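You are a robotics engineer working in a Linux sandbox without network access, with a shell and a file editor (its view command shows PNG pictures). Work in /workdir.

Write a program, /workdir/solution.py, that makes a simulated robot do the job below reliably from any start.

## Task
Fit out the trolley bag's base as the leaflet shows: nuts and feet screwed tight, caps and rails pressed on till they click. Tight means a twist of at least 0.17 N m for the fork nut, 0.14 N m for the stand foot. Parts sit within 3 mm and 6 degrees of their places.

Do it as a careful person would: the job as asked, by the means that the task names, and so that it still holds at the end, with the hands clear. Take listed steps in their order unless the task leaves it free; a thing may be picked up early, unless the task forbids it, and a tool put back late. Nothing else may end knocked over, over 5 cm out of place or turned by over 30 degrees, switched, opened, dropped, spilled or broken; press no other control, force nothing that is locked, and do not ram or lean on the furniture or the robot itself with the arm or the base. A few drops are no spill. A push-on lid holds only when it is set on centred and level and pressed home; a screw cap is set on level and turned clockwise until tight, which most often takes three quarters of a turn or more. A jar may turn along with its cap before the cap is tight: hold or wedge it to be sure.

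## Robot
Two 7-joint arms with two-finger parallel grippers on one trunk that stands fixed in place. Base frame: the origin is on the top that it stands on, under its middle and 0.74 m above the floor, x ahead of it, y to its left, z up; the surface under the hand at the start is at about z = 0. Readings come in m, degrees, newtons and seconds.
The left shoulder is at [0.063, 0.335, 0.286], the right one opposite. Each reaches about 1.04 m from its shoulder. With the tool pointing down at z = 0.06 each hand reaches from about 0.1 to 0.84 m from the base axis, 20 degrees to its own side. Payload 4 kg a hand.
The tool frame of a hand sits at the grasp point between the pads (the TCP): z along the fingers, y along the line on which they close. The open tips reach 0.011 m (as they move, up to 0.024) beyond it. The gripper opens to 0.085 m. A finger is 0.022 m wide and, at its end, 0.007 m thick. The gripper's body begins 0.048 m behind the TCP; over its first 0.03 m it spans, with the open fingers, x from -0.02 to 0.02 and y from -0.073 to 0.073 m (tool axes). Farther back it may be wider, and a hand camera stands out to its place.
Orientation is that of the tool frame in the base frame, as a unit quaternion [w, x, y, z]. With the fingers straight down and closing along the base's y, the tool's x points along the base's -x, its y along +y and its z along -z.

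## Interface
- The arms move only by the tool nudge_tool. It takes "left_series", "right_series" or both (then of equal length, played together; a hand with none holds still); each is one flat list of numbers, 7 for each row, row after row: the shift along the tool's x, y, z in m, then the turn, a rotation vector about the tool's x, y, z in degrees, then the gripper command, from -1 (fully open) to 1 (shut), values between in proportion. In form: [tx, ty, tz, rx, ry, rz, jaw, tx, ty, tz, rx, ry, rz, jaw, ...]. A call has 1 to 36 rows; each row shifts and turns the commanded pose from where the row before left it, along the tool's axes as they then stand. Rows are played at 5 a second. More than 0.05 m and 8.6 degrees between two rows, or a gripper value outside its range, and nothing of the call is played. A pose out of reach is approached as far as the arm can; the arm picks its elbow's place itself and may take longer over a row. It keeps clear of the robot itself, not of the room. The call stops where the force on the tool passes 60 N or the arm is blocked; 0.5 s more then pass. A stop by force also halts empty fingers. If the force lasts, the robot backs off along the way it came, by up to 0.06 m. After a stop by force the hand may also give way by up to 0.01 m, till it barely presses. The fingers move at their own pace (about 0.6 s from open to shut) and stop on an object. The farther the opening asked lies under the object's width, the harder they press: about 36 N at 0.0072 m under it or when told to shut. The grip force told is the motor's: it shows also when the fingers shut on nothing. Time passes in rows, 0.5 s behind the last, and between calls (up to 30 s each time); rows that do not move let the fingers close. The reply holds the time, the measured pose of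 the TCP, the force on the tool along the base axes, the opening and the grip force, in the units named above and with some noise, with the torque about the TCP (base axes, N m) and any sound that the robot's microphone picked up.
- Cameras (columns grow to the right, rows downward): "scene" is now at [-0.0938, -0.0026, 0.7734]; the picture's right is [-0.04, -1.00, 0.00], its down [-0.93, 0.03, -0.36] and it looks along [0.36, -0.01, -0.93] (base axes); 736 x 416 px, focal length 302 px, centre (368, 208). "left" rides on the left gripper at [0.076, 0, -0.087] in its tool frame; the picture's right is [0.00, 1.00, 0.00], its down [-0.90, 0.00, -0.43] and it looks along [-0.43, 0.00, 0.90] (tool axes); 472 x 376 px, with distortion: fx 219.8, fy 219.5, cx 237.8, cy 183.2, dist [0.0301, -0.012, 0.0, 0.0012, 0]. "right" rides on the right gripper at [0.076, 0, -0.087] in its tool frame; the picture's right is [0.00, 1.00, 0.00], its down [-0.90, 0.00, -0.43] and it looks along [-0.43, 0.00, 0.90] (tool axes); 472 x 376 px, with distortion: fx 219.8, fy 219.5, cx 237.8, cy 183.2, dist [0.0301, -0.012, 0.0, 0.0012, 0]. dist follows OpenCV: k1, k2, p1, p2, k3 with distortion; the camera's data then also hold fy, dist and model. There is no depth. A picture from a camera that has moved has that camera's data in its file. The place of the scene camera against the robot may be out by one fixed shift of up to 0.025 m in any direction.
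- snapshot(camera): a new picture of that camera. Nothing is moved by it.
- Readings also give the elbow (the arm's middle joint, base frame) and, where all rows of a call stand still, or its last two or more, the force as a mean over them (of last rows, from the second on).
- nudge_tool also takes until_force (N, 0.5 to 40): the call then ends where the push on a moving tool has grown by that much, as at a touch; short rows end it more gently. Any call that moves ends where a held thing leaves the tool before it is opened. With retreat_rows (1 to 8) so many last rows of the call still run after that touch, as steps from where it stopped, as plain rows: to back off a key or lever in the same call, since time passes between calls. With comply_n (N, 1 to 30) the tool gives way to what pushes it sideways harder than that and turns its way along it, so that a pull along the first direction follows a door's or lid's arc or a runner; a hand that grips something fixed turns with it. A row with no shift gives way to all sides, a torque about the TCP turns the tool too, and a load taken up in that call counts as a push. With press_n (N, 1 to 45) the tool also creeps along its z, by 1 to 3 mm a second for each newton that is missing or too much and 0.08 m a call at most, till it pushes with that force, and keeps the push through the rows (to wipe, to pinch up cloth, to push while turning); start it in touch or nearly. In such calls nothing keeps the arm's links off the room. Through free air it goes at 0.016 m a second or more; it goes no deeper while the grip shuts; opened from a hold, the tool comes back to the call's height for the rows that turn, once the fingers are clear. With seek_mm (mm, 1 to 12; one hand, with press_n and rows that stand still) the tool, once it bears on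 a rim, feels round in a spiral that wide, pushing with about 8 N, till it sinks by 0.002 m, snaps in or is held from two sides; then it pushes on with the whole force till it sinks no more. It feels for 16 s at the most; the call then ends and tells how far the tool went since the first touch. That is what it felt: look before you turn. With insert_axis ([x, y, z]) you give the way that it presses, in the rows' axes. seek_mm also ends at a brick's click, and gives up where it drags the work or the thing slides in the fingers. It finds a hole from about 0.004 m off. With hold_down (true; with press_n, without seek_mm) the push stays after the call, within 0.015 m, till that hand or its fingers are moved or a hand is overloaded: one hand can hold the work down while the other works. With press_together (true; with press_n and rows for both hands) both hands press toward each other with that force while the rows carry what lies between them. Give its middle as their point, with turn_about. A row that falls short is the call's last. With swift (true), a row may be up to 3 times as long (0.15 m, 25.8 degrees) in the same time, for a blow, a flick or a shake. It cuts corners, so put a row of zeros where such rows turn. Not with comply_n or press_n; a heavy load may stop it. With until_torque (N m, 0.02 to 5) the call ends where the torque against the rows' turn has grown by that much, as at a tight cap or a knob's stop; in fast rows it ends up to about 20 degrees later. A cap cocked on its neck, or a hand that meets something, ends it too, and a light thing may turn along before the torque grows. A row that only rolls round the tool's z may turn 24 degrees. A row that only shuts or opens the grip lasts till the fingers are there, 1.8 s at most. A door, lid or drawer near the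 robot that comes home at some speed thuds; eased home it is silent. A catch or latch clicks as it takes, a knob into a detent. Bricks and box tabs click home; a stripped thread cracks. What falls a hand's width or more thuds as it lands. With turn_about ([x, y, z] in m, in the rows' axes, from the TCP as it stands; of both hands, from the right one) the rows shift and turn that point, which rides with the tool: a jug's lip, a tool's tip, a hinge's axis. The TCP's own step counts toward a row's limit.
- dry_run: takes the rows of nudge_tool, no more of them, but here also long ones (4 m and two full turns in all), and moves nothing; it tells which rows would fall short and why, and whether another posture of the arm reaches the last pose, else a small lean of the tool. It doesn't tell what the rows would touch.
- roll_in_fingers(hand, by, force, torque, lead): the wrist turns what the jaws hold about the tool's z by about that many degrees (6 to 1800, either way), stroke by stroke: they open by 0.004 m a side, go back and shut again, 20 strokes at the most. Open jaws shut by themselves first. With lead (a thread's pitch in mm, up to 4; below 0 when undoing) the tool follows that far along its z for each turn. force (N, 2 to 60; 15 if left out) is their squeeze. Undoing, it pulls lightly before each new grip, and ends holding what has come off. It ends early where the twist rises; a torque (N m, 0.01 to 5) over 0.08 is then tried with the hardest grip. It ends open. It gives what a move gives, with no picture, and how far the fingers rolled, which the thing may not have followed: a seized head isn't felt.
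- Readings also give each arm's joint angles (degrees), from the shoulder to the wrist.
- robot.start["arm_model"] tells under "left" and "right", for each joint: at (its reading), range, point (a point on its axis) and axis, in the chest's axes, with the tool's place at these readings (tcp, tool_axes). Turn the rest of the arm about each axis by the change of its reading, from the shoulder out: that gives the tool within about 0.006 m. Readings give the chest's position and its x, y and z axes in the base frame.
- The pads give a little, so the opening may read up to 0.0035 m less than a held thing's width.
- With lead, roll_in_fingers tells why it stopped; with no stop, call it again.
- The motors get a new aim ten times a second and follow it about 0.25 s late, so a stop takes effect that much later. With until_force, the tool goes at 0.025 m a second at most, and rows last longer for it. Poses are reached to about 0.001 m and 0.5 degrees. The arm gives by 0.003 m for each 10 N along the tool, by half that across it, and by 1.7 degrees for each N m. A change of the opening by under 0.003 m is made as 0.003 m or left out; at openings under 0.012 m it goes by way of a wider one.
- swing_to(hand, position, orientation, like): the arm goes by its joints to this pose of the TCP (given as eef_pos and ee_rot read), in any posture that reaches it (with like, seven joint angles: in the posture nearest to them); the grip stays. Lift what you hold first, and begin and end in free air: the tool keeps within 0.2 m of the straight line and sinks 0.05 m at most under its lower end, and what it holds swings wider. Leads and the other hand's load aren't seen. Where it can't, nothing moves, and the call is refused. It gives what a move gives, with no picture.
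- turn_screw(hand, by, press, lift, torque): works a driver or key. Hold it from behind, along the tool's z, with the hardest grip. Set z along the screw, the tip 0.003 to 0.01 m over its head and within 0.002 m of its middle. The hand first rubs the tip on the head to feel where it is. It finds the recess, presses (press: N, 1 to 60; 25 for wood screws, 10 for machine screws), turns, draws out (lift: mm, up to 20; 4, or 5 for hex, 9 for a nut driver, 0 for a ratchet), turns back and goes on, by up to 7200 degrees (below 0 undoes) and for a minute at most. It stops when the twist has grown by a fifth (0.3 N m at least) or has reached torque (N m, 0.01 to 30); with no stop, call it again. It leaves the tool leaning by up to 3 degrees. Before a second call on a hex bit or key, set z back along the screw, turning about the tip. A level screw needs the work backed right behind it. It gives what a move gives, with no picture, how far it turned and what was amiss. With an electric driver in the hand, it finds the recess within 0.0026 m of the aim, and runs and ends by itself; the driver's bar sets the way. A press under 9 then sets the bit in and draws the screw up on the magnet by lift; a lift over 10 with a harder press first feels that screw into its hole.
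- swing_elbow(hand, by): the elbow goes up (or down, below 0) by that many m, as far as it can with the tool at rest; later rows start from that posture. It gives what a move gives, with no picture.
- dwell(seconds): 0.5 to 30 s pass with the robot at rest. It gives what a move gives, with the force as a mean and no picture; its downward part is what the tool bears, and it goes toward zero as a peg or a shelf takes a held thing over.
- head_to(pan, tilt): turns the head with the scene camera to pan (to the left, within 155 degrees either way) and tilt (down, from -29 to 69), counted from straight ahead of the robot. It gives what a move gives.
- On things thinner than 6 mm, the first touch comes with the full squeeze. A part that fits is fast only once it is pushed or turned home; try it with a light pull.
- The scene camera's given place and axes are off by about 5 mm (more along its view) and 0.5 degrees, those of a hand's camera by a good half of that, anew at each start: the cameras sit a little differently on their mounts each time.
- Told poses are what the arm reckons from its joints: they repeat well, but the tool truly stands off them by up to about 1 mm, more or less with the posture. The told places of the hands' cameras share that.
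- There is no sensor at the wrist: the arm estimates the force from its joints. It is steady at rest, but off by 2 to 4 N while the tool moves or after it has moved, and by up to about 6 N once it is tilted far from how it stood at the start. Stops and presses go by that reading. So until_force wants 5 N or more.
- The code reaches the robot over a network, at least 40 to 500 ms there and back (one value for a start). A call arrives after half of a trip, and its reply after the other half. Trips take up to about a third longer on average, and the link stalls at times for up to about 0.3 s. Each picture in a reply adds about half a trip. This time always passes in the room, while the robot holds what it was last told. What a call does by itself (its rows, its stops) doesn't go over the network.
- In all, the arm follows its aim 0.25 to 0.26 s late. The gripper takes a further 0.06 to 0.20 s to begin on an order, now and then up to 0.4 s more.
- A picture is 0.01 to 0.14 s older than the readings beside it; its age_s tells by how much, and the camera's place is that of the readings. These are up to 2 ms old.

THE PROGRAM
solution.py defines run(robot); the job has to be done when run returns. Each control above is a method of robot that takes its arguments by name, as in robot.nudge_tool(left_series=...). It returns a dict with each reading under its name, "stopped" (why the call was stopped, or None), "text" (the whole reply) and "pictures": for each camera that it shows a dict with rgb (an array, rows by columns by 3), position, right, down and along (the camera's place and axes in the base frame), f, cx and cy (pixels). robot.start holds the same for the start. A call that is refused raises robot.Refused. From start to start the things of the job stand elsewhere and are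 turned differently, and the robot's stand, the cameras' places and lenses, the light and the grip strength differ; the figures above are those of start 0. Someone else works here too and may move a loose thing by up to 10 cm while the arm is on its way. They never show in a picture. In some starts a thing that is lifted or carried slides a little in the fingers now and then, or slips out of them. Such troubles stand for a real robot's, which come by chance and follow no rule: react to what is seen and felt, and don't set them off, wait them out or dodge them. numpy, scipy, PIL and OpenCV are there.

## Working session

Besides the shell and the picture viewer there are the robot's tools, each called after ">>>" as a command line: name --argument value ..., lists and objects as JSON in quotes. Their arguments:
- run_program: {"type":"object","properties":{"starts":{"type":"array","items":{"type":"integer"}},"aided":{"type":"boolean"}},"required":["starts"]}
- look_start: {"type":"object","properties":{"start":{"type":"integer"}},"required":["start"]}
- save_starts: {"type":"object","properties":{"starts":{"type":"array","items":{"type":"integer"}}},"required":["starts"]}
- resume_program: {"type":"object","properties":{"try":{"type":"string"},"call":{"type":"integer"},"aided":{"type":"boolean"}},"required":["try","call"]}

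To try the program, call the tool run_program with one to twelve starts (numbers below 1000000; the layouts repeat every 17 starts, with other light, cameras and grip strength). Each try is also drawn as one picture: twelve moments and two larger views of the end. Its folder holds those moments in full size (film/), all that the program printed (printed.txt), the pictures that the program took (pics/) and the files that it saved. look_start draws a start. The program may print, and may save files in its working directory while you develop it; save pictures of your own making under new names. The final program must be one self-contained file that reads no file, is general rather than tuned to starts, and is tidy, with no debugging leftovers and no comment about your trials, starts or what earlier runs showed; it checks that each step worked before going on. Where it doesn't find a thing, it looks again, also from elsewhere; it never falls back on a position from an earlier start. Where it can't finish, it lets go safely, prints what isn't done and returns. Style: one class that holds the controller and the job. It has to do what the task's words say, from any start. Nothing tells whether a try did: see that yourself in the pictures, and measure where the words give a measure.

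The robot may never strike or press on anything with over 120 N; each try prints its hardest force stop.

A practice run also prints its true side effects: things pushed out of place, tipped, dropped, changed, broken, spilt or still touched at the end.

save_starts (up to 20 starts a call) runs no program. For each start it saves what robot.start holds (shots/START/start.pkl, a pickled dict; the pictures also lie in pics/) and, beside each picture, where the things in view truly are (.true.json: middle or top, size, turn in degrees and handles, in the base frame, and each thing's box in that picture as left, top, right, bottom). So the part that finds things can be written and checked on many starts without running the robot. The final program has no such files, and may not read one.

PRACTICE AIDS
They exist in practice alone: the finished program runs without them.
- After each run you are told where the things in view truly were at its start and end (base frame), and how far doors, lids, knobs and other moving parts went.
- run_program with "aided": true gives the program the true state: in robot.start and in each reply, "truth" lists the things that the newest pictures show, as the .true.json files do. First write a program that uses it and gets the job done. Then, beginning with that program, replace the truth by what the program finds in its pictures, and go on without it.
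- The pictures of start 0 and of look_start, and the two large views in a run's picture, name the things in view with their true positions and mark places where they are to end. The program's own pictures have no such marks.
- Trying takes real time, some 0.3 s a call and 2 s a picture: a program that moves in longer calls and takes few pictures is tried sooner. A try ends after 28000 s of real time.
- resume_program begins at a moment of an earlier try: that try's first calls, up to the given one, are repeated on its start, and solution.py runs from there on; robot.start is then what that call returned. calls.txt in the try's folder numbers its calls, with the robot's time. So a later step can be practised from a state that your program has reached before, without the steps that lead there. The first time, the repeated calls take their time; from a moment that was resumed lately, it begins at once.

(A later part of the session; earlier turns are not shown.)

```bash
cd /workdir && cat src/e_kit.py src/f_find.py
```

```text
# ---------------------------------------------------------------- the kit, in mm

def make_kind(name, colours, pieces, rings, rests, pinches, twins=(), round_=False, count=2, crease=50):
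    """A kind of part. Rests are the directions in it that may point down; the first is that of its place.

    A pinch is a cost, a closing direction, the point between the pads, the width there, and how far the tips may pass
    that point, best first. Twins are turns that leave the part as it was; a round part also keeps under any spin.
    """
    shape = make_shape(pieces, rings, crease=crease)
    grasps = []
    for cost, closing, point, width, depths in pinches:
        leans = [0] if round_ and closing[2] else np.arange(0, 360, 7.5)
        for (lesser, depth), lean in itertools.product(enumerate(depths), leans):
            along = turn(closing, lean)[:3, :3] @ (-X if closing[2] else -Z)
            for side in (1,) if round_ else (1, -1):
                axes = np.c_[np.cross(side * closing, along), side * closing, along]
                pose = pose_of(np.array(point) * MM + along * (depth * MM - tip_reach(width * MM)), axes)
                grasps.append(Bag(pose=pose, width=width * MM, cost=cost + 0.6 * lesser))
    spins = [turn(Z, angle) for angle in (range(0, 360, 15) if round_ else (0,))]
    return Bag(name=name, shape=shape, skin=skin(pieces, 4), rests=unit(rests), grasps=grasps, round=round_, count=count,
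               colours=colours, twins=np.array([twin @ spin for twin in (np.eye(4), *twins) for spin in spins]))


def on_both_sides(*pieces, axis=1):
    return [piece * np.where(np.arange(3) == axis, side, 1) for piece in pieces for side in (1, -1)]


FORK = make_kind(
    "wheel fork", "grey",
    [box(-47, 47, -19, 19, 0, 5), *on_both_sides(box(6, 40, 11.6, 19, 5, 47)),
     box(6, 9, -11.6, 11.6, 5, 9.3), box(37, 40, -11.6, 11.6, 5, 9.3)],
    [ring((-33, 0, 5), Z, 3.6), ring((23, 0, 5), Z, 4.6), ring((-33, 0, 0), -Z, 3.6), ring((23, 0, 0), -Z, 4.6),
     *(ring((23, side * y, 35.6), side * facing * Y, 4.5) for y, facing in ((19, 1), (11.6, -1)) for side in (1, -1))],
    [-Z, Y, -Y, Z, (0.99, 0, 0.15), (-0.62, 0, 0.78)],
    [(0, Y, (23, 0, 30), 38, (10, 2)), (1, X, (23, 15.3, 32), 34, (8, 2)), (1, X, (23, -15.3, 32), 34, (8, 2))])
NUT = make_kind(
    "fork nut", "shiny", [lathe([(12.5, -4), (12.5, 8)]), lathe([(7.5, -8), (7.5, -4)])],
    [ring((0, 0, side * 8), side * Z, 2.8) for side in (1, -1)],
    [-Z, X, Z, (0.75, 0, -0.66)], [(0, Y, (0, 0, 2), 25, (6, 3, 0)), (3, Y, (0, 0, -4), 25, (3,)), (3, Y, (0, 0, 8), 25, (3,)), (5, Z, (0, 0, 0), 16, (4, 0))], round_=True)
WHEEL = make_kind(
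    "wheel", "dark", [lathe([(23, -10.5), (27, -7.2), (28, 0), (27, 7.2), (23, 10.5)], sides=40)],
    [ring((0, 0, side * 10.5), side * Z, radius) for side in (1, -1) for radius in (4.2, 19.2)],
    [X, -Z], [(0, Z, (0, 0, 0), 21, (-15,)), (1, Y, (0, 0, 0), 56, (4,))], twins=[turn(X, 180)], round_=True)
PIN = make_kind(
    "axle pin", "shiny", [lathe([(7, -14), (7.8, -13), (7.8, 0)]), lathe([(3.95, 0), (3.95, 47.3), (2.4, 48.8)], sides=20)], [],
    [X, (0.996, 0, 0.09), -Z], [(0, Y, (0, 0, -13.5), 16, (5, 3)), (5, Z, (0, 0, 17.4), 63, (3,))], round_=True)
AXLE_CAP = make_kind(
    "axle cap", "yellow", [lathe([(9, 0), (8.8, 15.8)])], [ring((0, 0, 0), -Z, 4.2), band(10.5, 8.9)],
    [X, -Z, Z], [(0, Y, (0, 0, 14), 18, (2.7,)), (1, Y, (0, 0, 8), 18, (4, 0)), (5, Z, (0, 0, 8), 16, (4, 0))], round_=True)
FOOT = make_kind(
    "stand foot", "grey", [lathe([(17, 0), (14, 62)])], [ring((0, 0, 0), -Z, 3), band(56, 14.3)],
    [-Z, (1, 0, 0.048), Z], [(0, Y, (0, 0, 40), 31, (12, 5)), (1, Y, (0, 0, 24), 32, (6,)), (5, Z, (0, 0, 31), 62, (6, 0))], round_=True)
RAIL = make_kind(
    "skid rail", "dark", [np.vstack([box(-46, 46, -9, 9, 0, 8.4), box(-35.8, 35.8, -8.6, 8.6, 17, 17)])],
    [ring((side * 35, 0, 0), -Z, 3.2) for side in (1, -1)],
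    [-Z, Y, Z], [(0, Y, (0, 0, 8.5), 18, (5, 2)), (1, Y, (15, 0, 8.5), 18, (4,)), (2, Z, (0, 0, 8.5), 17, (-3,))],
    twins=[turn(Z, 180)], crease=30)
HANDLE = make_kind(
    "grab handle", "dark",
    [box(-60, 60, -11, 11, 0, 5), rounded_box(33, 9.6, 2, [(1, 23.5), (0, 24.5), (0, 32), (1.6, 33.7)]),
     *on_both_sides(box(25, 33, -8.3, 8.3, 5, 23.5), axis=0)],
    [ring((side * 48, 0, z), facing * Z, 3.6) for side in (1, -1) for z, facing in ((5, 1), (0, -1))],
    [-Z, (0, 1, 0.04), Z], [(0, Y, (0, 0, 28), 19.6, (10, 5)), (1, X, (0, 0, 24), 66, (6, 2))], twins=[turn(Z, 180)], count=1)
HANDLE_CAP = make_kind(
    "handle cap", "shiny", [lathe([(8.4, 0), (8.3, 13.9)])], [ring((0, 0, 0), -Z, 3), band(9.7, 8.4)],
    [-Z, X, Z], [(0, Y, (0, 0, 7), 17, (4.5, 2.5)), (1, Y, (0, 0, 9), 17, (1.5, 0)), (3, Y, (0, 0, 1), 17, (3,)), (3, Y, (0, 0, 13), 17, (3,)), (5, Z, (0, 0, 7), 14, (4, 0))], round_=True)
KINDS = (FORK, NUT, WHEEL, PIN, AXLE_CAP, FOOT, RAIL, HANDLE, HANDLE_CAP)

# The pan's frame lies in the middle of its top, with x towards the leaflet; the bench is given in that frame.
PAN_TOP, BOARD_TOP = 37 * MM, 8.8 * MM
PAN = make_shape([rounded_box(95, 140, 16, [(0, -28), (0, -3), (0.9, -0.9), (3, 0)])], spacing=5)
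STUDS = make_shape([lathe([(3, 0), (3, height - 0.8), (2.2, height)], x, side * y, 16) for side in (1, -1)
                    for x, y, height in ((-66, 108, 11), (-66, 48, 14), (-2, 42, 7.3), (68, 42, 7.3), (6, 108, 21))])
FITTED_PAN = make_shape(PAN.pieces + STUDS.pieces, spacing=3)
BOARD = make_shape([box(-116, 212, -380, 380, -37, -28.2)], spacing=10)
TABLE = make_shape([box(-900, 900, -1500, 1500, -300, -37)], spacing=1000)
HOLDERS = make_shape(on_both_sides(box(-106, -55, 100, 151, -28, -8), box(55, 106, 100, 151, -28, -8),
                                   box(-34, -12, 303, 317, -28, -18), box(24, 37, 269, 301, -28, -13),
                                   box(145, 151, 152, 178, -28, -22), box(179, 185, 152, 178, -28, -22),
                                   box(58, 66, 104, 112, 0, 5)), spacing=10)
LETTERING = make_shape([box(-35, -25, -28, 28, 0, 0.1), box(-112, -99, 273, 368, -28.2, -28.1)], spacing=100)
BACKDROP = make_shape([np.vstack([box(238, 500, -285, 285, -37, -37), box(385, 500, -285, 285, 245, 245)]),
                       box(410, 500, -1200, 1200, -37, 1000), box(208, 500, -1200, -408, -37, 75),
                       box(-130, 130, -1200, -640, -37, 30), box(100, 500, 700, 1200, -37, 150)], spacing=100)
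CRADLES = [(kind, shift(x * MM, side * y * MM, z * MM) @ turn(X, side * 90)) for side in (1, -1)
           for kind, x, y, z in ((WHEEL, 165, 165, 0), (PIN, 30.5, 305, -10.2), (AXLE_CAP, -23, 318, -11))]
WORK_AREA = box(-340, 400, -620, 620, 0, 0)
SPARE_PLACES = np.array([(33, 0, 0), (-20, 0, 0), (62, 0, 0), (150, 0, 0), *(
    (x, side * y, 0) for side in (1, -1) for x, y in ((185, 70), (-98, 215), (20, 215), (130, 250), (165, 362), (90, 362), (-60, 362)))]) * MM
GAUGE_PLACES = np.array([(33, y, 0) for y in (-35, 0, 35)] + [(-25, y, 0) for y in (-15, 15)]) * MM


def make_slots():
    """The places of the parts in the leaflet's order.

    Each has the way in, how far out along it the part is still free, and how near it must come to have caught on.
    """
    slots = []
    for kind, (x, y, z), free, caught, host in (
            (FORK, (39, 108, 0), 24, 2.8, None), (NUT, (6, 108, 14), 18, 11, FORK), (WHEEL, (62, 108, 35), 43, 4, FORK),
            (PIN, (62, 127, 35), 53, 4, WHEEL), (AXLE_CAP, (62, 88.5, 35), 15, 4, PIN), (FOOT, (-66, 108, 0), 14, 7.5, None),
            (RAIL, (33, 42, 0), 10, 5.5, None), (HANDLE, (-66, 0, 0), 17, 3, None), (HANDLE_CAP, (-66, 48, 6), 11, 10, HANDLE)):
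        for side in (1, -1)[:kind.count]:
            spin = turn(X, side * 90) if kind in (WHEEL, PIN, AXLE_CAP) else turn(Z, 90 * (kind is HANDLE))
            hosts = [slot for slot in slots if slot.kind is host and (slot.side == side or host.count == 1)]
            slots.append(Bag(kind=kind, side=side, pose=shift(x * MM, side * y * MM, z * MM) @ spin, free=free * MM,
                             way={PIN: -side * Y, AXLE_CAP: side * Y}.get(kind, -Z), caught=caught * MM,
                             hosts=hosts + (hosts[0].hosts if hosts else []), filled=False, done=False, tries=0))
    return slots


@functools.lru_cache(4)
def assembly(slots, pan=True):
    """The parts in these slots as one shape, with or without the pan."""
    return make_shape(FITTED_PAN.pieces * pan + [carry(slot.pose, piece) for slot in slots for piece in slot.kind.shape.pieces],
                      spacing=3 if pan else 1.5)


# ---------------------------------------------------------------- telling parts from the bench

SURFACES = np.array([(81, 109, 95), (180, 151, 112), (203, 66, 83)], np.float32)  # mat, wood, pan
COARSE = 4
WALL = 0.5


def ramp(value, low, high):
    return np.clip((value - low) / (high - low), 0, 1)


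def widened(mask, pixels):
    return cv2.dilate(mask.astype(np.uint8), cv2.getStructuringElement(cv2.MORPH_ELLIPSE, (2 * pixels + 1,) * 2)) > 0


def redness(view):
    red, green, blue = view.image.transpose(2, 0, 1)
    return ((red > 1.8 * green) & (blue > 0.85 * green)).astype(np.float32)


def spot_pan(view):
    """The pose of the red patch that has the pan's size, or None."""
    _, labels, stats, _ = cv2.connectedComponentsWithStats(redness(view).astype(np.uint8))
    for label in np.flatnonzero(stats[1:, cv2.CC_STAT_AREA] > 1000) + 1:
        points = on_level(view, np.argwhere(labels == label)[:, ::-1], PAN_TOP)[:, :2]
        centre, sides, angle = cv2.minAreaRect(points.astype(np.float32))
        if np.abs(np.sort(sides) - (PAN.high - PAN.low)[:2]).sum() < 0.05:
            return shift(*centre, PAN_TOP) @ turn(Z, (angle + 90 * (sides[0] > sides[1]) + 90) % 180 - 90)
    return None


def levelled(pan):
    return shift(*pan[:2, 3], PAN_TOP) @ turn(Z, heading(pan[:3, 0]))


def draw(canvas, shape, pixels, chosen=None):
    """Fills the shape's pieces, given the pixels of all its corners; or only what the chosen corners span."""
    ends = np.cumsum([len(piece) for piece in shape.pieces[:-1]], dtype=int)
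    for index in np.split(np.arange(len(pixels)), ends) if chosen is None else [chosen]:
        cv2.fillConvexPoly(canvas, cv2.convexHull((pixels[index] * 16).round().astype(np.int32)), 1, cv2.LINE_8, 4)
    return canvas


def silhouette(view, shape, pose):
    canvas, corners = np.zeros(view.image.shape[:2], np.uint8), carry(pose, shape.corners)
    if ((corners - view.pose[:3, 3]) @ view.pose[:3, 2]).max() > 0.02:
        draw(canvas, shape, project(view, corners))
    return canvas > 0


def imprint(size, kind, pixels, heights):
    """How plainly the part shows in each pixel: a shiny part's walls mirror the bench, so only its top is sure to."""
    canvas = draw(np.zeros(size, np.float32), kind.shape, pixels)
    if kind.colours != "shiny":
        return canvas
    return draw(canvas * WALL, kind.shape, pixels, heights > heights.max() - 0.3 * np.ptp(heights))


def read_colours(view, pan):
    """Marks where the view is blocked, and how much each pixel differs from the bare bench."""
    height, width = view.image.shape[:2]
    grid = np.mgrid[:height // COARSE, :width // COARSE][::-1].reshape(2, -1).T * COARSE + (COARSE - 1) / 2
    eye, rays = view.pose[:3, 3], unit(rays_through(view, grid))

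    def hit(shape, pose=pan):
        return first_hit(shape, carry(inverse(pose), eye), rays @ pose[:3, :3])

    def picture(mask):
        return cv2.resize(mask.reshape(height // COARSE, -1).astype(np.float32), (width, height)) > 0.3

    ground = carry(inverse(pan), on_level(view, grid, 0))[:, :2]
    blocked = ((ground < WORK_AREA.min(0)[:2]) | (ground > WORK_AREA.max(0)[:2])).any(1)
    for solid in ((BACKDROP, pan), *view.hands):
        blocked |= np.isfinite(hit(*solid))
    for start, end, radius in view.links:
        balls = np.linspace(start, end, 2 + int(np.linalg.norm(end - start) / 0.025)) - eye
        blocked |= ((balls ** 2).sum(1) - np.maximum(rays @ balls.T, 0) ** 2 < (radius - 0.007) ** 2).any(1)
    view.blind = widened(picture(blocked), 3).astype(np.uint8)
    on_pan, on_holders = hit(PAN), hit(HOLDERS)
    view.busy = (widened(picture((on_holders < on_pan) | np.isfinite(hit(LETTERING))), 2)
                 | widened(silhouette(view, STUDS, pan), 3))
    surface = np.where(on_pan < on_holders, 2, np.isfinite(np.minimum(hit(BOARD), on_pan)).astype(int))
    smooth = cv2.GaussianBlur(view.image, (0, 0), 0.7)
    shown = ~blocked if (~blocked).sum() > 50 else np.ones(len(grid), bool)
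    smooth /= np.median(sample(smooth, grid[shown]) / SURFACES[surface[shown]], axis=0).clip(0.2).astype(np.float32)
    near = [widened(picture(surface == k), 5) for k in range(3)]
    difference = np.full((height, width), 9, np.float32)
    palette = [(SURFACES[0], near[0], 0.4), (SURFACES[1], near[1], 0.5)]
    palette += [(SURFACES[2] + sheen, near[2], 0.25) for sheen in (-20, 0, 25)]
    palette += [(SURFACES[2] + share * (SURFACES[k] - SURFACES[2]), near[2] & near[k], 0.4)
                for k in (0, 1) for share in (0.25, 0.5, 0.75)]
    for colour, where, shade in palette:
        light = np.clip(smooth[where] @ colour / (colour @ colour), shade, 1.4)[:, None]
        off = np.linalg.norm(smooth[where] / light - colour, axis=1) / np.linalg.norm(colour)
        difference[where] = np.minimum(difference[where], off)
    view.matter, view.tone = ramp(difference, 0.045, 0.105).astype(np.float32), smooth
    view.likeness = {kind.colours: likeness(view, kind.colours) for kind in KINDS}


def likeness(view, colours):
    """For each pixel, from -1 to 1, whether it may show a part of these colours."""
    red, green, blue = view.tone.transpose(2, 0, 1)
    yellow = ramp(1 - blue / (green + 8), 0.4, 0.55) * ramp(green / (red + 8), 0.5, 0.65)
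    bright = (red + green + blue) / 3
    fitting = {"yellow": yellow, "shiny": (1 - yellow) * ramp(bright, 25, 75), "grey": (1 - yellow) * ramp(bright, 5, 45) * ramp(bright, 220, 160),
               "dark": (1 - yellow) * ramp(bright, 150, 80)}[colours]
    bare = 0.35 if colours == "shiny" else 1
    return (view.matter * (1.5 * fitting - 0.5) - bare * (1 - view.matter)).astype(np.float32)


def weigh(view, others):
    """Prepares the view's evidence for parts beyond those that are known."""
    taken = np.zeros(view.blind.shape, bool)
    for shape, pose in others:
        taken |= silhouette(view, shape, pose)
    view.trust = (np.where(view.busy, 0.3, 1) * (view.blind == 0) * ~widened(taken, 2)).astype(np.float32)
    view.evidence = {colours: like * view.trust for colours, like in view.likeness.items()}


def ground_under(pan, points, inset=0.0):
    x, y = carry(inverse(pan), points)[:, :2].T
    inside = [(np.minimum(x - shape.low[0], shape.high[0] - x) > inset) & (np.minimum(y - shape.low[1], shape.high[1] - y) > inset)
              for shape in (PAN, BOARD)]
    return np.select(inside, (PAN_TOP, BOARD_TOP), 0)


def settled(kind, rest, pose, pan):
    """The pose let down on the bench on that rest. It tips over the board's edge where its middle lies beyond that,
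    or nearly so if it was tipped before."""
    middle, down = carry(pose, kind.skin.mean(0)), pose[:3, :3] @ rest
    pose = pose_of(middle) @ aligning(down, -Z) @ pose_of(-middle) @ pose
    x, y = carry(inverse(pan), middle)[:2]
    edges = [(x - BOARD.high[0], Y), (BOARD.low[0] - x, -Y), (y - BOARD.high[1], -X), (BOARD.low[1] - y, X)]
    hinge, best = pan[:3, :3] @ max(edges, key=lambda edge: edge[0])[1], None
    inset = 3 * MM * (ground_under(pan, carry(pose, kind.skin), 3 * MM).max() == 0)
    across = np.ptp(ground_under(pan, carry(pose, kind.skin), inset)) > 0
    middle = middle + np.cross(hinge, Z) * 0.25 * kind.shape.radius * (across and angle_between(down, -Z) > 3)
    for angle in range(0, 56 if across else 1, 2):
        tipped = pose_of(middle) @ turn(hinge, angle) @ pose_of(-middle) @ pose
        points = carry(tipped, kind.skin)
        lift = (ground_under(pan, points, inset) - points[:, 2]).max()
        if best and lift > best[0] + 0.2 * MM:
            break
        if not best or lift < best[0] - 0.02 * MM:
            best = lift, moved(tipped, Z * lift)
    return best[1]


def straddles(pan, points, margin=0.0):
    """Whether the points lie over an edge of the board or the pan, or that near to one."""
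    return np.ptp(ground_under(pan, np.vstack([points + margin * way for way in (X, -X, Y, -Y)]))) > 0


def stances(kind, rest):
    """The part on this rest at all headings, its middle over the origin."""
    base = aligning(rest, -Z)
    base[:3, 3] = -carry(base, kind.shape.middle)
    base[2, 3] -= carry(base, kind.shape.corners)[:, 2].min()
    poses = [turn(Z, yaw) @ base for yaw in range(0, 360, 15)]
    half = any(apart(poses[0] @ twin, poses[12])[1] < 5 for twin in kind.twins)
    return poses[:1] if kind.round and abs(rest[2]) == 1 else poses[:12] if half else poses


def screen(views, place, kinds, reach):
    """Slides each stance's shadow over the views' evidence near the place; yields the best scores and poses."""
    cell = 2 * MM
    half, moves = 60, round(reach / cell)
    steps = np.arange(-half - moves, half + moves + 1) * cell
    plane = place + np.stack(np.meshgrid(steps, steps, 0), -1).reshape(-1, 3)
    flattened = []
    for view in views:
        pixels = project(view, plane).reshape(len(steps), -1, 2)
        inside = in_frame(view, pixels, 0)
        flattened.append({colours: sample(evidence, pixels) * inside for colours, evidence in view.evidence.items()})
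    for kind in kinds:
        for rest in kind.rests:
            tried = []
            for stance in stances(kind, rest):
                corners, total = carry(stance, kind.shape.corners), 0
                for view, flat in zip(views, flattened):
                    eye = view.pose[:3, 3] - place
                    shadow = (eye + (corners - eye) * (eye[2] / np.maximum(eye[2] - corners[:, 2:], 0.01)))[:, :2]
                    shadow = np.clip(shadow / cell + half, 0, 2 * half)
                    (left, top), (right, bottom) = shadow.min(0).astype(int), shadow.max(0).astype(int) + 1
                    template = imprint((bottom - top, right - left), kind, shadow - (left, top), corners[:, 2])
                    total += cv2.matchTemplate(flat[kind.colours][top:bottom + 2 * moves, left:right + 2 * moves],
                                               template, cv2.TM_CCORR)
                _, score, _, (x, y) = cv2.minMaxLoc(total)
                tried.append((score, moved(stance, place + np.array([x - moves, y - moves, 0]) * cell)))
            while tried:
                score, pose = max(tried, key=lambda entry: entry[0])
                yield score, kind, rest, pose
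                tried = [entry for entry in tried if apart(entry[1], pose)[1] > (40 if kind.shape.radius < 0.02 else 130)]


def pixel_size(view, point):
    return np.linalg.norm(point - view.pose[:3, 3]) / view.focal[0]


def scored(fit, kind, views):
    """Adds how well the fitted part explains the views."""
    fit.kind, fit.area, fit.cover, corners = kind, 1e-9, 0, carry(fit.pose, kind.shape.corners)
    for view in views:
        plain, evidence = imprint(view.trust.shape, kind, project(view, corners), corners[:, 2]), view.evidence[kind.colours]
        fit.area += (plain * view.trust).sum()
        fit.cover += (evidence * np.where(evidence > 0, plain > 0, plain))[plain > 0].sum()
    fit.score = fit.cover * (0.7 + 0.5 * fit.share) + 12 * (fit.agreed - 0.4 * fit.length)
    return fit


def plausible(fit):
    return fit.cover > max(0.15, 0.85 - fit.share) * fit.area and fit.share > 0.35 and fit.score > 60


def stands_out(fit, view):
    """Whether the fitted part's colours differ from those around it, as a patch of glare's don't."""
    inside = silhouette(view, fit.kind.shape, fit.pose)
    core, around = (mask & (view.trust > 0) for mask in (~widened(~inside, 1), widened(inside, 5) & ~widened(inside, 2)))
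    if min(core.sum(), around.sum()) < 5:
        return True
    return np.abs(np.log((view.tone[core] + 10) / np.median(view.tone[around] + 10, axis=0))).max(1).mean() > 0.16


def examine(kind, pose, views, pan, others, rest=None, spreads=(10, 10, 1, 0.7, 0.7, 15), slack=0.008, rounds=2):
    """Fits a part near the pose; given a rest, it lies on the bench with that side down."""
    middle = carry(pose, kind.shape.middle)
    reach = np.clip(slack / min(pixel_size(view, middle) for view in views), 3, 14)
    for _ in range(rounds):
        if rest is not None:
            pose = settled(kind, rest, pose, pan)
        fit = refine(kind.shape, pose, views, (reach, max(2, reach / 2)), (pose, stiffness(spreads)), others)
        pose, reach = fit.pose, max(2, reach / 3)
    fit.rest, fit.cradle = rest, None
    return scored(fit, kind, views)


def examine_cradle(kind, cradle, views, pan, others):
    """Fits a part that lies in this cradle, which gives it its height and its heading."""
    fit = examine(kind, pan @ cradle, views, pan, others, spreads=(3, 3, 0.01, 0.01, 0.01, 0.05), slack=0.005)
    fit.cradle = cradle
    return fit


def middle_of(part):
    return carry(part.pose, part.kind.shape.middle)


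def same_lie(a, b):
    """Whether two fits show the same kind of part lying in the same way."""
    return (a.kind is b.kind and np.linalg.norm(middle_of(a) - middle_of(b)) < 3 * MM
            and np.einsum("ij,kij->k", a.pose[:3, :3], (b.pose @ b.kind.twins)[:, :3, :3]).max() > 2.9)


def identify(views, place, pan, others, kinds=KINDS, reach=0.036):
    """The fits of the parts that may lie near the place."""
    def best_first(fits):
        return sorted(fits, key=lambda fit: -fit.score)

    place = np.r_[place[:2], ground_under(pan, [place])]
    ranked = sorted(screen(views, place, kinds, reach), key=lambda entry: -entry[0])
    rough = best_first(examine(kind, pose @ turn(np.cross(rest, X + Y + Z), tip), views, pan, others, rest, slack=kind.shape.radius / 6 + 0.002, rounds=1)
                       for score, kind, rest, pose in ranked[:30] if score > 0.55 * ranked[0][0] > 0
                       for tip in (0, 5)[:1 + (kind.shape.radius > 0.03 and straddles(pan, carry(pose, kind.skin)))])
    distinct = [fit for rank, fit in enumerate(rough) if not any(same_lie(fit, better) for better in rough[:rank])]
    fits = [examine(fit.kind, fit.pose, views, pan, others, fit.rest, slack=0.003) for fit in distinct[:8]]
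    for fit in fits:
        fit.score -= 0.04 * abs(fit.score) * (fit.rest @ fit.kind.rests[0] < 0.99)
    for kind, pose in CRADLES:
        if kind in kinds and np.linalg.norm(carry(pan @ pose, kind.shape.middle)[:2] - place[:2]) < reach + 0.01:
            fits.append(examine_cradle(kind, pose, views, pan, others))
            fits[-1].score *= 1.5
    props = [(HOLDERS, pan), (STUDS, pan), *others]
    for fit in best_first(fits)[:3]:
        points = carry(fit.pose, fit.kind.skin)
        propped = (straddles(pan, points, 0.004) or any(gap_to(*prop, points, 0.004) < 0.004 for prop in props if prop[0] is not PAN)
                   or any(along_segment(a, b, points).min() < radius + 0.004 for a, b, radius in views[0].links))
        if propped and fit.share < 0.65 and fit.cradle is None:
            free = examine(fit.kind, fit.pose, views, pan, others, spreads=(5, 5, 4, 15, 15, 15), rounds=3)
            free.score -= 0.1 * abs(free.score) + 80
            points = carry(free.pose, free.kind.skin)
            if any(gap_to(*prop, points, 0.003) < 0.003 for prop in props + [(TABLE, pan), (BOARD, pan)]):
                fits.append(free)
    return fits


def visible(view, points, others):
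    """Which of the points the view shows."""
    pixels = project(view, points)
    seen = in_frame(view, pixels) & (sample(view.blind, pixels) == 0)
    for shape, pose in others:
        eye = carry(inverse(pose), view.pose[:3, 3])
        seen &= first_hit(shape, eye, carry(inverse(pose), points) - eye) > 0.995
    return seen


def blobs(view, pan):
    """The places where the view shows matter that no known part explains, the largest first."""
    mask = cv2.morphologyEx((view.matter * view.trust > 0.5).astype(np.uint8), cv2.MORPH_OPEN, np.ones((3, 3), np.uint8))
    depth = cv2.distanceTransform(mask, cv2.DIST_L2, 3)
    count, labels = cv2.connectedComponents(mask)
    inland = ~widened(np.pad(view.blind[1:-1, 1:-1], 1, constant_values=1), 7)
    found = []
    for label in np.flatnonzero(np.bincount(labels[inland], minlength=count)[1:] >= 12) + 1:
        pixels = np.argwhere(labels == label)[:, ::-1]
        depths = depth[labels == label]
        core = pixels[depths.argmax()]
        level = ground_under(pan, on_level(view, core, PAN_TOP + 0.008))[0]
        if level < PAN_TOP:
            level = min(BOARD_TOP, ground_under(pan, on_level(view, core, BOARD_TOP + 0.01))[0])
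        points = on_level(view, pixels, level + 0.012)
        size = pixel_size(view, points[depths.argmax()])
        near = points[np.linalg.norm(points - points[depths.argmax()], axis=1) < 0.045]
        if depths.max() * size > 3 * MM and len(near) * size ** 2 > 90 * MM ** 2:
            found.append((len(near) * size ** 2, near.mean(0)))
    return [place for _, place in sorted(found, key=lambda entry: -entry[0])]


def righting_angle(kind, rest):
    """How far the part may be tipped off this rest and still surely fall back; rolling doesn't count."""
    upright = aligning(rest, -Z)
    corners = carry(upright, kind.shape.corners - kind.skin.mean(0))
    height, rolls = -corners[:, 2].min(), kind.round and abs(rest[2]) < 0.9
    footprint, axis = corners[corners[:, 2] < 0.6 * MM - height], heading(upright[:3, 2])
    width = min((footprint @ turn(Z, axis + angle)[:3, 0]).max() for angle in range(0, 360, 180 if rolls else 15))
    return max(0, math.degrees(math.atan2(width, height)) - 7)
```

```bash
cd /workdir && cat src/g_job.py src/i_plan.py
```

```text
# ---------------------------------------------------------------- the controller and the job

OPEN = 0.085
TRAVEL_HEIGHT = 0.125
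APPROACH = 0.055
MAX_LEAN = 58
ROOMY = 0.024
TOUCH = 6
TIGHT = {NUT: 0.25, FOOT: 0.2}
CAMERA = pose_of((0.0763, 0, -0.0866), np.array([[0, 1, 0], [-0.9028, 0, -0.4301], [-0.4301, 0, 0.9028]]).T)
MAST = [(np.array(a), np.array(b), radius) for a, b, radius in (
    ((0, 0, 0), (0, 0, 0.05), 0.055), ((0.045, 0, 0.125), (-0.08, 0, 0.1), 0.047), ((0, 0, 0.13), (-0.17, 0, 0.7), 0.04))]
SPIRAL = np.array([(math.sin(2.4 * k), math.cos(2.4 * k)) for k in range(12)]) * np.arange(12)[:, None] ** 0.5 * MM
STRIDES = {PIN: (1.1, 0.6), AXLE_CAP: (0.3, 0.3)}
CELLS = np.mgrid[-0.33:0.24:0.02, -0.61:0.62:0.02, 0:1].T[0]


class Stuck(Exception):
    """A step that didn't work."""


class Fitter:
    def __init__(self, robot):
        self.robot = robot
        self.state = dict(robot.start)
        self.arms = {hand: make_arm(robot.start["arm_model"][hand], robot.start["chest position"]) for hand in HANDS}
        self.jaws = dict.fromkeys(HANDS, OPEN)
        self.aims = {hand: self.tool(hand) for hand in HANDS}
        self.parked = set()
        self.resting = {hand: self.links(hand, self.ranked_postures(hand, self.park_pose(hand))[0][1]) for hand in HANDS}
        self.mounts = {camera: np.eye(4) for camera in (*HANDS, "scene")}
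        self.offsets = {hand: (self.tool(hand) @ CAMERA)[:3, 3] - robot.start["pictures"][hand]["position"] for hand in HANDS}
        self.pan = None
        self.slots = make_slots()
        self.parts = []
        self.unseen = np.ones(CELLS.shape[:2])
        self.held = None
        self.clicks = 0
        self.failures = []

    # ------------------------------------------------------------ talking to the robot

    def call(self, control, **arguments):
        try:
            reply = getattr(self.robot, control)(**arguments)
        except self.robot.Refused as refusal:
            raise Stuck(str(refusal)) from None
        self.state.update(reply)
        self.clicks += bool(re.search(r"heard:.*(snap|click)", reply["text"]))
        if self.held and self.width(self.held.hand) < self.held.width - 0.008:
            self.lose()
        return reply

    def lose(self):
        held, self.held = self.held, None
        self.aims[held.hand] = self.tool(held.hand)
        self.suspect(self.tool(held.hand)[:3, 3])
        raise Stuck(f"the {held.kind.name} slipped out of the fingers")

    def tool(self, hand):
        return pose_of(self.state[hand + "_eef_pos"], Rotation.from_quat(np.roll(self.state[hand + "_ee_rot"], -1)).as_matrix())

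    def joints(self, hand):
        return np.array(self.state[hand + "_joint angles"])

    def width(self, hand):
        return self.state[hand + "_gripper_width"]

    def note_aim(self, hand, pose):
        """Notes where the arm is told to be. It lands a little off each time, so one reading only nudges that."""
        tool = self.tool(hand)
        distance, angle = apart(pose, tool)
        self.aims[hand] = twisted(pose, 0.15 * twist_between(pose, tool)) if distance < 3 * MM and angle < 2 else tool

    def play(self, hand, rows, **options):
        """Plays rows of a shift, a turn and an opening."""
        self.parked.discard(hand)
        for first in range(0, len(rows), 36):
            batch = np.array(rows[first:first + 36], float)
            self.jaws[hand] = batch[-1, 6]
            batch[:, 6] = np.clip(1 - 2 * batch[:, 6] / OPEN, -1, 1)
            reply = self.call("nudge_tool", **{hand + "_series": batch.ravel().tolist()}, **options)
            if reply["stopped"]:
                break
        return reply

    def slide(self, hand, goal, step=0.025, opening=None, **options):
        """Moves in a straight line; returns why it stopped short, if it did."""
        start = self.aims[hand]
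        change = inverse(start) @ goal
        spin = rotation_vector(change)
        count = max(1, math.ceil(max(np.linalg.norm(change[:3, 3]) / step, np.degrees(np.linalg.norm(spin)) / 8)))
        opening = self.jaws[hand] if opening is None else opening
        stopped = self.play(hand, [[*rotation(-spin * k / count) @ change[:3, 3] / count, *np.degrees(spin) / count, opening]
                                   for k in range(count)], **options)["stopped"]
        way = twist_between(start, goal)
        got = twist_between(start, self.tool(hand))[:3] @ way[:3] / (way[:3] @ way[:3] + 1e-12)
        self.note_aim(hand, twisted(start, way * got) if stopped else goal)
        return stopped

    def feel(self, hand, goal, step=0.005):
        """Moves in a straight line till something is touched; returns how far short of the goal it ends."""
        way = unit(goal[:3, 3] - self.aims[hand][:3, 3])
        self.slide(hand, goal, step, until_force=TOUCH)
        return (goal[:3, 3] - self.tool(hand)[:3, 3]) @ way

    def press(self, hand, force):
        self.play(hand, [[0] * 7] * 5, press_n=force)
        self.aims[hand] = self.aims[hand] @ shift(z=(inverse(self.aims[hand]) @ self.tool(hand))[2, 3])

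    def grip(self, hand, opening):
        return self.play(hand, [[0] * 6 + [opening]])

    # ------------------------------------------------------------ what is in the way

    def things(self, but=None):
        """The shapes and poses of the loose and the mounted parts."""
        return ([(part.kind.shape, part.pose) for part in self.parts if part is not but]
                + [(slot.kind.shape, self.pan @ slot.pose) for slot in self.slots if slot.filled and slot is not but])

    def obstacles(self, but=None):
        bench = () if self.pan is None else (TABLE, PAN, STUDS, BOARD, HOLDERS)
        return [(shape, self.pan) for shape in bench] + self.things(but)

    def links(self, hand, joints):
        """The arm as capsules from its foot to its finger tips."""
        tool, (shoulder, elbow, wrist) = forward(self.arms[hand], joints)
        return [(shoulder * (1, 1, 0), shoulder, 0.055), (shoulder, elbow, 0.062), (elbow, wrist, 0.05),
                (wrist, carry(tool, -0.15 * Z), 0.045), (carry(tool, (0.015, 0, -0.13)), carry(tool, -0.04 * Z), 0.085)]

    def has_room(self, points, obstacles, gap):
        """Whether the points keep that far from all the obstacles."""
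        points = points[points[:, 2] < TRAVEL_HEIGHT + gap]
        if not len(points):
            return True
        low, high = points.min(0), points.max(0)
        for shape, pose in obstacles:
            middle = carry(pose, shape.middle)
            if np.linalg.norm(middle - middle.clip(low, high)) < shape.radius + gap and gap_to(shape, pose, points, gap) < gap:
                return False
        return True

    def hand_has_room(self, tool, opening, obstacles, gap, back=0.0):
        """Whether the hand keeps that gap at the pose, and on its way there from farther back."""
        model, way = hand_model(round(opening / MM)), np.arange(0, back + MM, APPROACH / 3)[:, None, None] * Z
        return all(self.has_room(carry(tool, (points - way).reshape(-1, 3)), obstacles, gap + spare)
                   for points, spare in ((model.fingers, 0), (model.body, 0.003)))

    def arm_gap(self, hand, joints, other_links, body):
        """How much nearer the arm and these points of its hand might come to the robot itself or the furniture."""
        def furniture(points, least):
            return 1 if self.pan is None else gap_to(BACKDROP, self.pan, points, least + ROOMY) - least

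        own = self.links(hand, joints)
        gaps = [along_segment(a, b, body).min() - radius for a, b, radius in MAST + other_links + own[:2]]
        gaps.append(furniture(body, 0.004))
        for index, (start, end, thickness) in enumerate(own[1:4]):
            spine, others = np.linspace(start, end, 8), MAST + other_links + own[:1] * (index == 2)
            gaps += [spine[:, 2].min() - thickness - (0.05 if index == 2 else 0.11), furniture(spine, 0.06)]
            gaps += [along_segment(a, b, spine).min() - radius - thickness for a, b, radius in others]
        return min(gaps)

    def ranked_postures(self, hand, tool, start=None):
        """(cost, joints) of the postures that reach the pose, easiest first; the way from `start` counts too."""
        arm, swivels = self.arms[hand], np.arange(-60.0, 61, 15)
        joints = postures(arm, tool, swivels)[0]
        spare = np.minimum(joints - arm.limits[:, 0], arm.limits[:, 1] - joints)
        rolls = np.abs(joints[:, [2, 4]])
        cost = (np.resize(np.abs(swivels), len(joints)) / 15 + (rolls / 60 + np.maximum(0, rolls - 110) / 4).sum(1)
                + (np.maximum(0, (20, 20, 20, 8, 20, 15, 20) - spare) / 4).sum(1))
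        if start is not None:
            cost += np.abs(joints - start).max(1, initial=0) / 40
        return [(cost[k], joints[k]) for k in np.argsort(cost) if spare[k].min() > 1.5]

    def posture(self, hand, tool, opening, start=None, within=360):
        """The easiest posture for the pose that keeps clear, or None."""
        model = hand_model(round(opening / MM))
        body = carry(tool, np.vstack([model.body, model.fingers[::8]]))
        for cost, joints in self.ranked_postures(hand, tool, start)[:3]:
            if start is None or np.abs(joints - start).max() < within:
                gap = self.arm_gap(hand, joints, self.resting[other_hand(hand)], body)
                if gap > 0:
                    return Bag(cost=cost, joints=joints, cramped=12 * max(0, 1 - gap / ROOMY) ** 2)
        return None

    def outline(self, hand):
        """Points on the hand and what it holds, in the tool frame."""
        model = hand_model(round(self.width(hand) / MM))
        load = [carry(self.held.in_hand, self.held.kind.skin)] if self.held and self.held.hand == hand else []
        return np.vstack([model.body, model.fingers[::4], *load])

    # ------------------------------------------------------------ getting about

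    def raised(self, hand, tool, height=TRAVEL_HEIGHT):
        return moved(tool, Z * max(0, height - carry(tool, self.outline(hand))[:, 2].min()))

    def swing_is_clear(self, hand, start, end):
        """Whether the arm can turn its joints from start to end, where it may be as cramped as it is at either."""
        points, other = self.outline(hand), other_hand(hand)
        other_links, obstacles = self.links(other, self.joints(other)), self.obstacles()

        def cloud(joints):
            return carry(forward(self.arms[hand], joints)[0], points)

        least = min(0.008, *(self.arm_gap(hand, joints, other_links, cloud(joints)) - 0.004 for joints in (start, end)))
        for joints in np.linspace(start, end, 2 + int(np.abs(end - start).max() / 5))[1:]:
            body = cloud(joints)
            if (body[:, 2].min() < 0.09 or not self.has_room(body, obstacles, 0.015)
                    or self.arm_gap(hand, joints, other_links, body) < least):
                return False
        return True

    def swings(self, hand, start, goal, like=None):
        """Yields the postures at the pose to which the way is clear, of those like the given one."""
        for _, joints in self.ranked_postures(hand, goal, start if like is None else like)[:5]:
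            if (like is None or np.abs(joints - like).max() < 100) and self.swing_is_clear(hand, start, joints):
                yield joints

    def swing(self, hand, goal, like=None):
        """Swings to the pose if there is a clear way; returns whether it got there."""
        for joints in self.swings(hand, self.joints(hand), goal, like):
            self.parked.discard(hand)
            held = self.held
            try:
                self.call("swing_to", hand=hand, position=goal[:3, 3].tolist(), like=joints.tolist(),
                          orientation=np.roll(Rotation.from_matrix(goal[:3, :3]).as_quat(), 1).tolist())
            except Stuck:
                if held is not self.held:
                    raise
                continue
            self.note_aim(hand, goal)
            return self.is_at(hand, goal)
        return False

    def is_at(self, hand, pose, within=0.004):
        return apart(self.tool(hand), pose)[0] < within

    def lift(self, hand, height=TRAVEL_HEIGHT):
        """Raises the hand; where the arm is too cramped for that, it first draws back along the fingers."""
        for _ in range(2):
            lifted = self.raised(hand, self.aims[hand], height)
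            if self.is_at(hand, lifted) or not self.ranked_postures(hand, lifted):
                return
            self.slide(hand, lifted)
            if not self.is_at(hand, lifted, 0.015):
                self.slide(hand, self.aims[hand] @ shift(z=-APPROACH))

    def travel(self, hand, goal, like=None, make_way=True):
        """Lifts the hand clear, takes it over and lets it down to the pose."""
        if make_way:
            self.park(other_hand(hand))
        for height in TRAVEL_HEIGHT + np.array([0, 0.05, 0.12]):
            self.lift(hand, height)
            if self.swing(hand, self.raised(hand, goal, height), like):
                break
        else:
            self.detour(hand, goal, like)
        if not self.is_at(hand, goal):
            self.slide(hand, goal)

    def detour(self, hand, goal, like):
        """Swings to above the pose by way of a stop in the open."""
        ends = [self.raised(hand, goal, TRAVEL_HEIGHT + more) for more in (0, 0.05)]
        stops = [shift(x, SIDES[hand] * y, 0.3) @ pointing_down(yaw)
                 for x, y in ((0.42, 0.3), (0.35, 0.05), (0.4, -0.2)) for yaw in (180, 90, -90)]
        for stop in stops:
            onward = [(joints, end) for joints in itertools.islice(self.swings(hand, self.joints(hand), stop), 2)
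                      for end in ends if next(self.swings(hand, joints, end, like), None) is not None]
            if onward and self.swing(hand, stop, onward[0][0]) and self.swing(hand, onward[0][1], like):
                return
        raise Stuck(f"the {hand} hand finds no clear way")

    def park_pose(self, hand):
        return shift(0.27, SIDES[hand] * 0.58, 0.33) @ pointing_down(SIDES[hand] * -60)

    def park(self, hand):
        if hand not in self.parked:
            self.travel(hand, self.park_pose(hand), make_way=False)
            self.parked.add(hand)
            self.resting[hand] = self.links(hand, self.joints(hand))

    # ------------------------------------------------------------ planning grasps

    def jaw_room(self, tool, width, obstacles, own):
        """How wide the fingers may stand on their way to the pose, as (cost, opening), or None."""
        if not self.hand_has_room(tool, width, obstacles, 0.5 * MM):
            return None
        for cost, margin, gap in ((0, 16, 5), (0.7, 12, 3.5), (1.5, 8, 2.2), (3, 6, 1.2)):
            opening = min(OPEN, width + margin * MM)
            if all(self.hand_has_room(moved(tool, Z * lift * MM), opening, obstacles + own, (lift + 0.4) * MM, APPROACH)
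                   for lift in (gap, 0)):
                return cost, opening
        return None

    def access(self, hand, options, width, obstacles, own=(), start=None, further=lambda tool: [], load=None):
        """The easiest of the options, (cost, tool pose), at which the hand can come in and grip that width.

        The arm must also get to the `further` poses from there, and a load must have room around it.
        """
        options = [(cost + 2 * sum(alike(tool, failed) for failed in self.failures), tool) for cost, tool in options]
        ranked = [(cost + reach[0], cost, tool) for cost, tool in options for reach in self.ranked_postures(hand, tool, start)[:1]]
        best = None
        for least, cost, tool in sorted(ranked, key=lambda entry: entry[0]):
            if best and least >= best.cost:
                break
            if load is not None and not self.has_room(carry(moved(tool, Z * 0.012), load), obstacles, 0.011):
                continue
            jaws = self.jaw_room(tool, width, obstacles, list(own))
            reach = jaws and self.posture(hand, tool, jaws[1], start)
            if not reach:
                continue
            back = tool @ shift(z=-APPROACH)
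            onward = [moved(tool, Z * 0.1), back, moved(back, Z * max(0, TRAVEL_HEIGHT + 0.03 - back[2, 3])), *further(tool)]
            reaches = list(itertools.takewhile(bool, (self.posture(hand, pose, jaws[1], reach.joints, 95) for pose in onward)))
            if len(reaches) == len(onward):
                cost += jaws[0] + reach.cost + max(other.cramped for other in (reach, *reaches))
                cost += 4 * (not self.in_sight(hand, reach.joints, tool[:3, 3]))
                if not best or cost < best.cost:
                    best = Bag(cost=cost, hand=hand, tool=tool, opening=jaws[1], joints=reach.joints)
        return best

    def pick_poses(self, part, grasp, near):
        """(cost, tool pose) for taking the part with this grasp; given an earlier pick, only those near it."""
        tools = part.pose @ part.kind.twins @ grasp.pose
        return [(grasp.cost + lean / 12, tool) for lean, tool in zip(lean_of(tools), tools)
                if lean <= MAX_LEAN and (near is None or alike(tool, near.tool))]

    def picking(self, part, hand, grasp, options):
        """The easiest of the options for taking the part."""
        return self.access(hand, options, grasp.width, self.obstacles(part), [(part.kind.shape, part.pose)], self.joints(hand))

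    def placing(self, slot, hand, grasp, start=None, lean_limit=1):
        """The easiest way to bring a part so grasped into the slot."""
        def further(tool):
            rolls = (-65, -30, 30, 65) if slot.kind in TIGHT else ()
            return [self.before(slot, tool)] + [tool @ turn(Z, roll) for roll in rolls]

        tools = self.pan @ slot.pose @ slot.kind.twins @ grasp.pose
        inward = (slot.kind is AXLE_CAP) * (tools[:, :3, 0] @ self.way(slot) < 0)
        options = [(lean / 5 + 6 * hidden, tool) for lean, hidden, tool in zip(lean_of(tools), inward, tools)
                   if lean <= lean_limit + 30 * (slot.kind is WHEEL)]
        return options and self.access(hand, options, grasp.width, self.obstacles(slot), start=start, further=further)

    def way(self, slot):
        return self.pan[:3, :3] @ slot.way

    def before(self, slot, tool):
        return moved(tool, -slot.free * self.way(slot))

    def stands(self, kind, grasp, rest):
        """(cost, tool pose) for setting the part down on that rest at the origin, upright or tipped within reason."""
        along = grasp.pose[:3, 2]
        rest = max(kind.twins[:, :3, :3] @ rest, key=lambda down: down @ along)
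        full = angle_between(rest, along)
        for lean in sorted({min(full, limit) for limit in (37, 45, 52, MAX_LEAN)}):
            tipped = full - lean
            if tipped and tipped > righting_angle(kind, rest):
                continue
            pose = aligning(turn(np.cross(rest, along), tipped)[:3, :3] @ rest if tipped else rest, -Z)
            pose[:3, 3] = -carry(pose, kind.shape.middle)
            part_low = carry(pose, kind.shape.corners)[:, 2].min()
            hand_low = min(carry(pose @ grasp.pose, hand_model(round(grasp.width / MM) + wider).fingers)[:, 2].min() for wider in (0, 6))
            drop = max(0, part_low - hand_low + 0.7 * MM)
            if drop < 4 * MM:
                yield lean / 12 + tipped / 6 + drop / MM, moved(pose @ grasp.pose, Z * (drop - part_low))

    def staging(self, kind, hand, grasp, rest, but=None, start=None):
        """The easiest way to set a part so grasped down on that rest, where both hands can get at it."""
        options = []
        for (cost, stand), place in itertools.product(self.stands(kind, grasp, rest), carry(self.pan, SPARE_PLACES)):
            one_sided = sum(not 0.23 < np.linalg.norm((place - arm.shoulder)[:2]) < 0.68 for arm in self.arms.values())
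            place = pose_of((*place[:2], ground_under(self.pan, [place])[0]), self.pan[:3, :3])
            options += [(cost + 6 * one_sided, place @ turn(Z, yaw) @ stand) for yaw in range(0, 360, 30)]
        return options and self.access(hand, options, grasp.width, self.obstacles(but), start=start,
                                       load=carry(inverse(grasp.pose), kind.skin))

    def plan_direct(self, slot, part, hand, near):
        plans = []
        for grasp in part.kind.grasps:
            if (all(grasp.cost + 3 < plan.cost for plan in plans) and (options := self.pick_poses(part, grasp, near))
                    and (place := self.placing(slot, hand, grasp)) and (pick := self.picking(part, hand, grasp, options))):
                plans.append(Bag(cost=pick.cost + place.cost, part=part, grasp=grasp, pick=pick, rest=None))
        return plans

    def plan_staged(self, part, hand, rest, near):
        ranked = []
        for grasp in part.kind.grasps:
            options = self.pick_poses(part, grasp, near)
            if options and (costs := [cost for cost, _ in self.stands(part.kind, grasp, rest)]):
                ranked.append((min(costs) + min(cost for cost, _ in options), grasp, options))
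        plans = []
        for least, grasp, options in sorted(ranked, key=lambda entry: entry[0]):
            if (sum(plan.cost < least + 8 for plan in plans) < 2 and len(plans) < 6
                    and (pick := self.picking(part, hand, grasp, options))
                    and (stage := self.staging(part.kind, hand, grasp, rest, part))):
                plans.append(Bag(cost=pick.cost + stage.cost, part=part, grasp=grasp, pick=pick, rest=rest))
        return plans

    def plan(self, slot, earlier=None):
        """How to take a part for the slot: straight there if possible, else to set it down more handily first.

        An earlier plan is only touched up: the hand keeps near where it was to go.
        """
        def cheapest(plans):
            return min(plans, default=None, key=lambda plan: (
                plan.cost + 2 * (other_hand(plan.pick.hand) not in self.parked) + 8 * (plan.part.share < 0.5)))

        def staged(rest):
            return cheapest(plan for part, hand in pairs for plan in self.plan_staged(part, hand, rest, near))

        kind, near = slot.kind, earlier and earlier.pick
        pairs = list(itertools.product([part for part in self.parts if part.kind is kind], [near.hand] if near else HANDS))
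        best = cheapest(plan for part, hand in pairs for plan in self.plan_direct(slot, part, hand, near))
        if earlier:
            return best or (None if earlier.rest is None else staged(earlier.rest))
        if best and best.pick.cost > 9 and (easier := staged(kind.rests[0])) and easier.pick.cost + 5 < best.pick.cost:
            return easier
        return best or next(filter(None, map(staged, kind.rests)), None)
```

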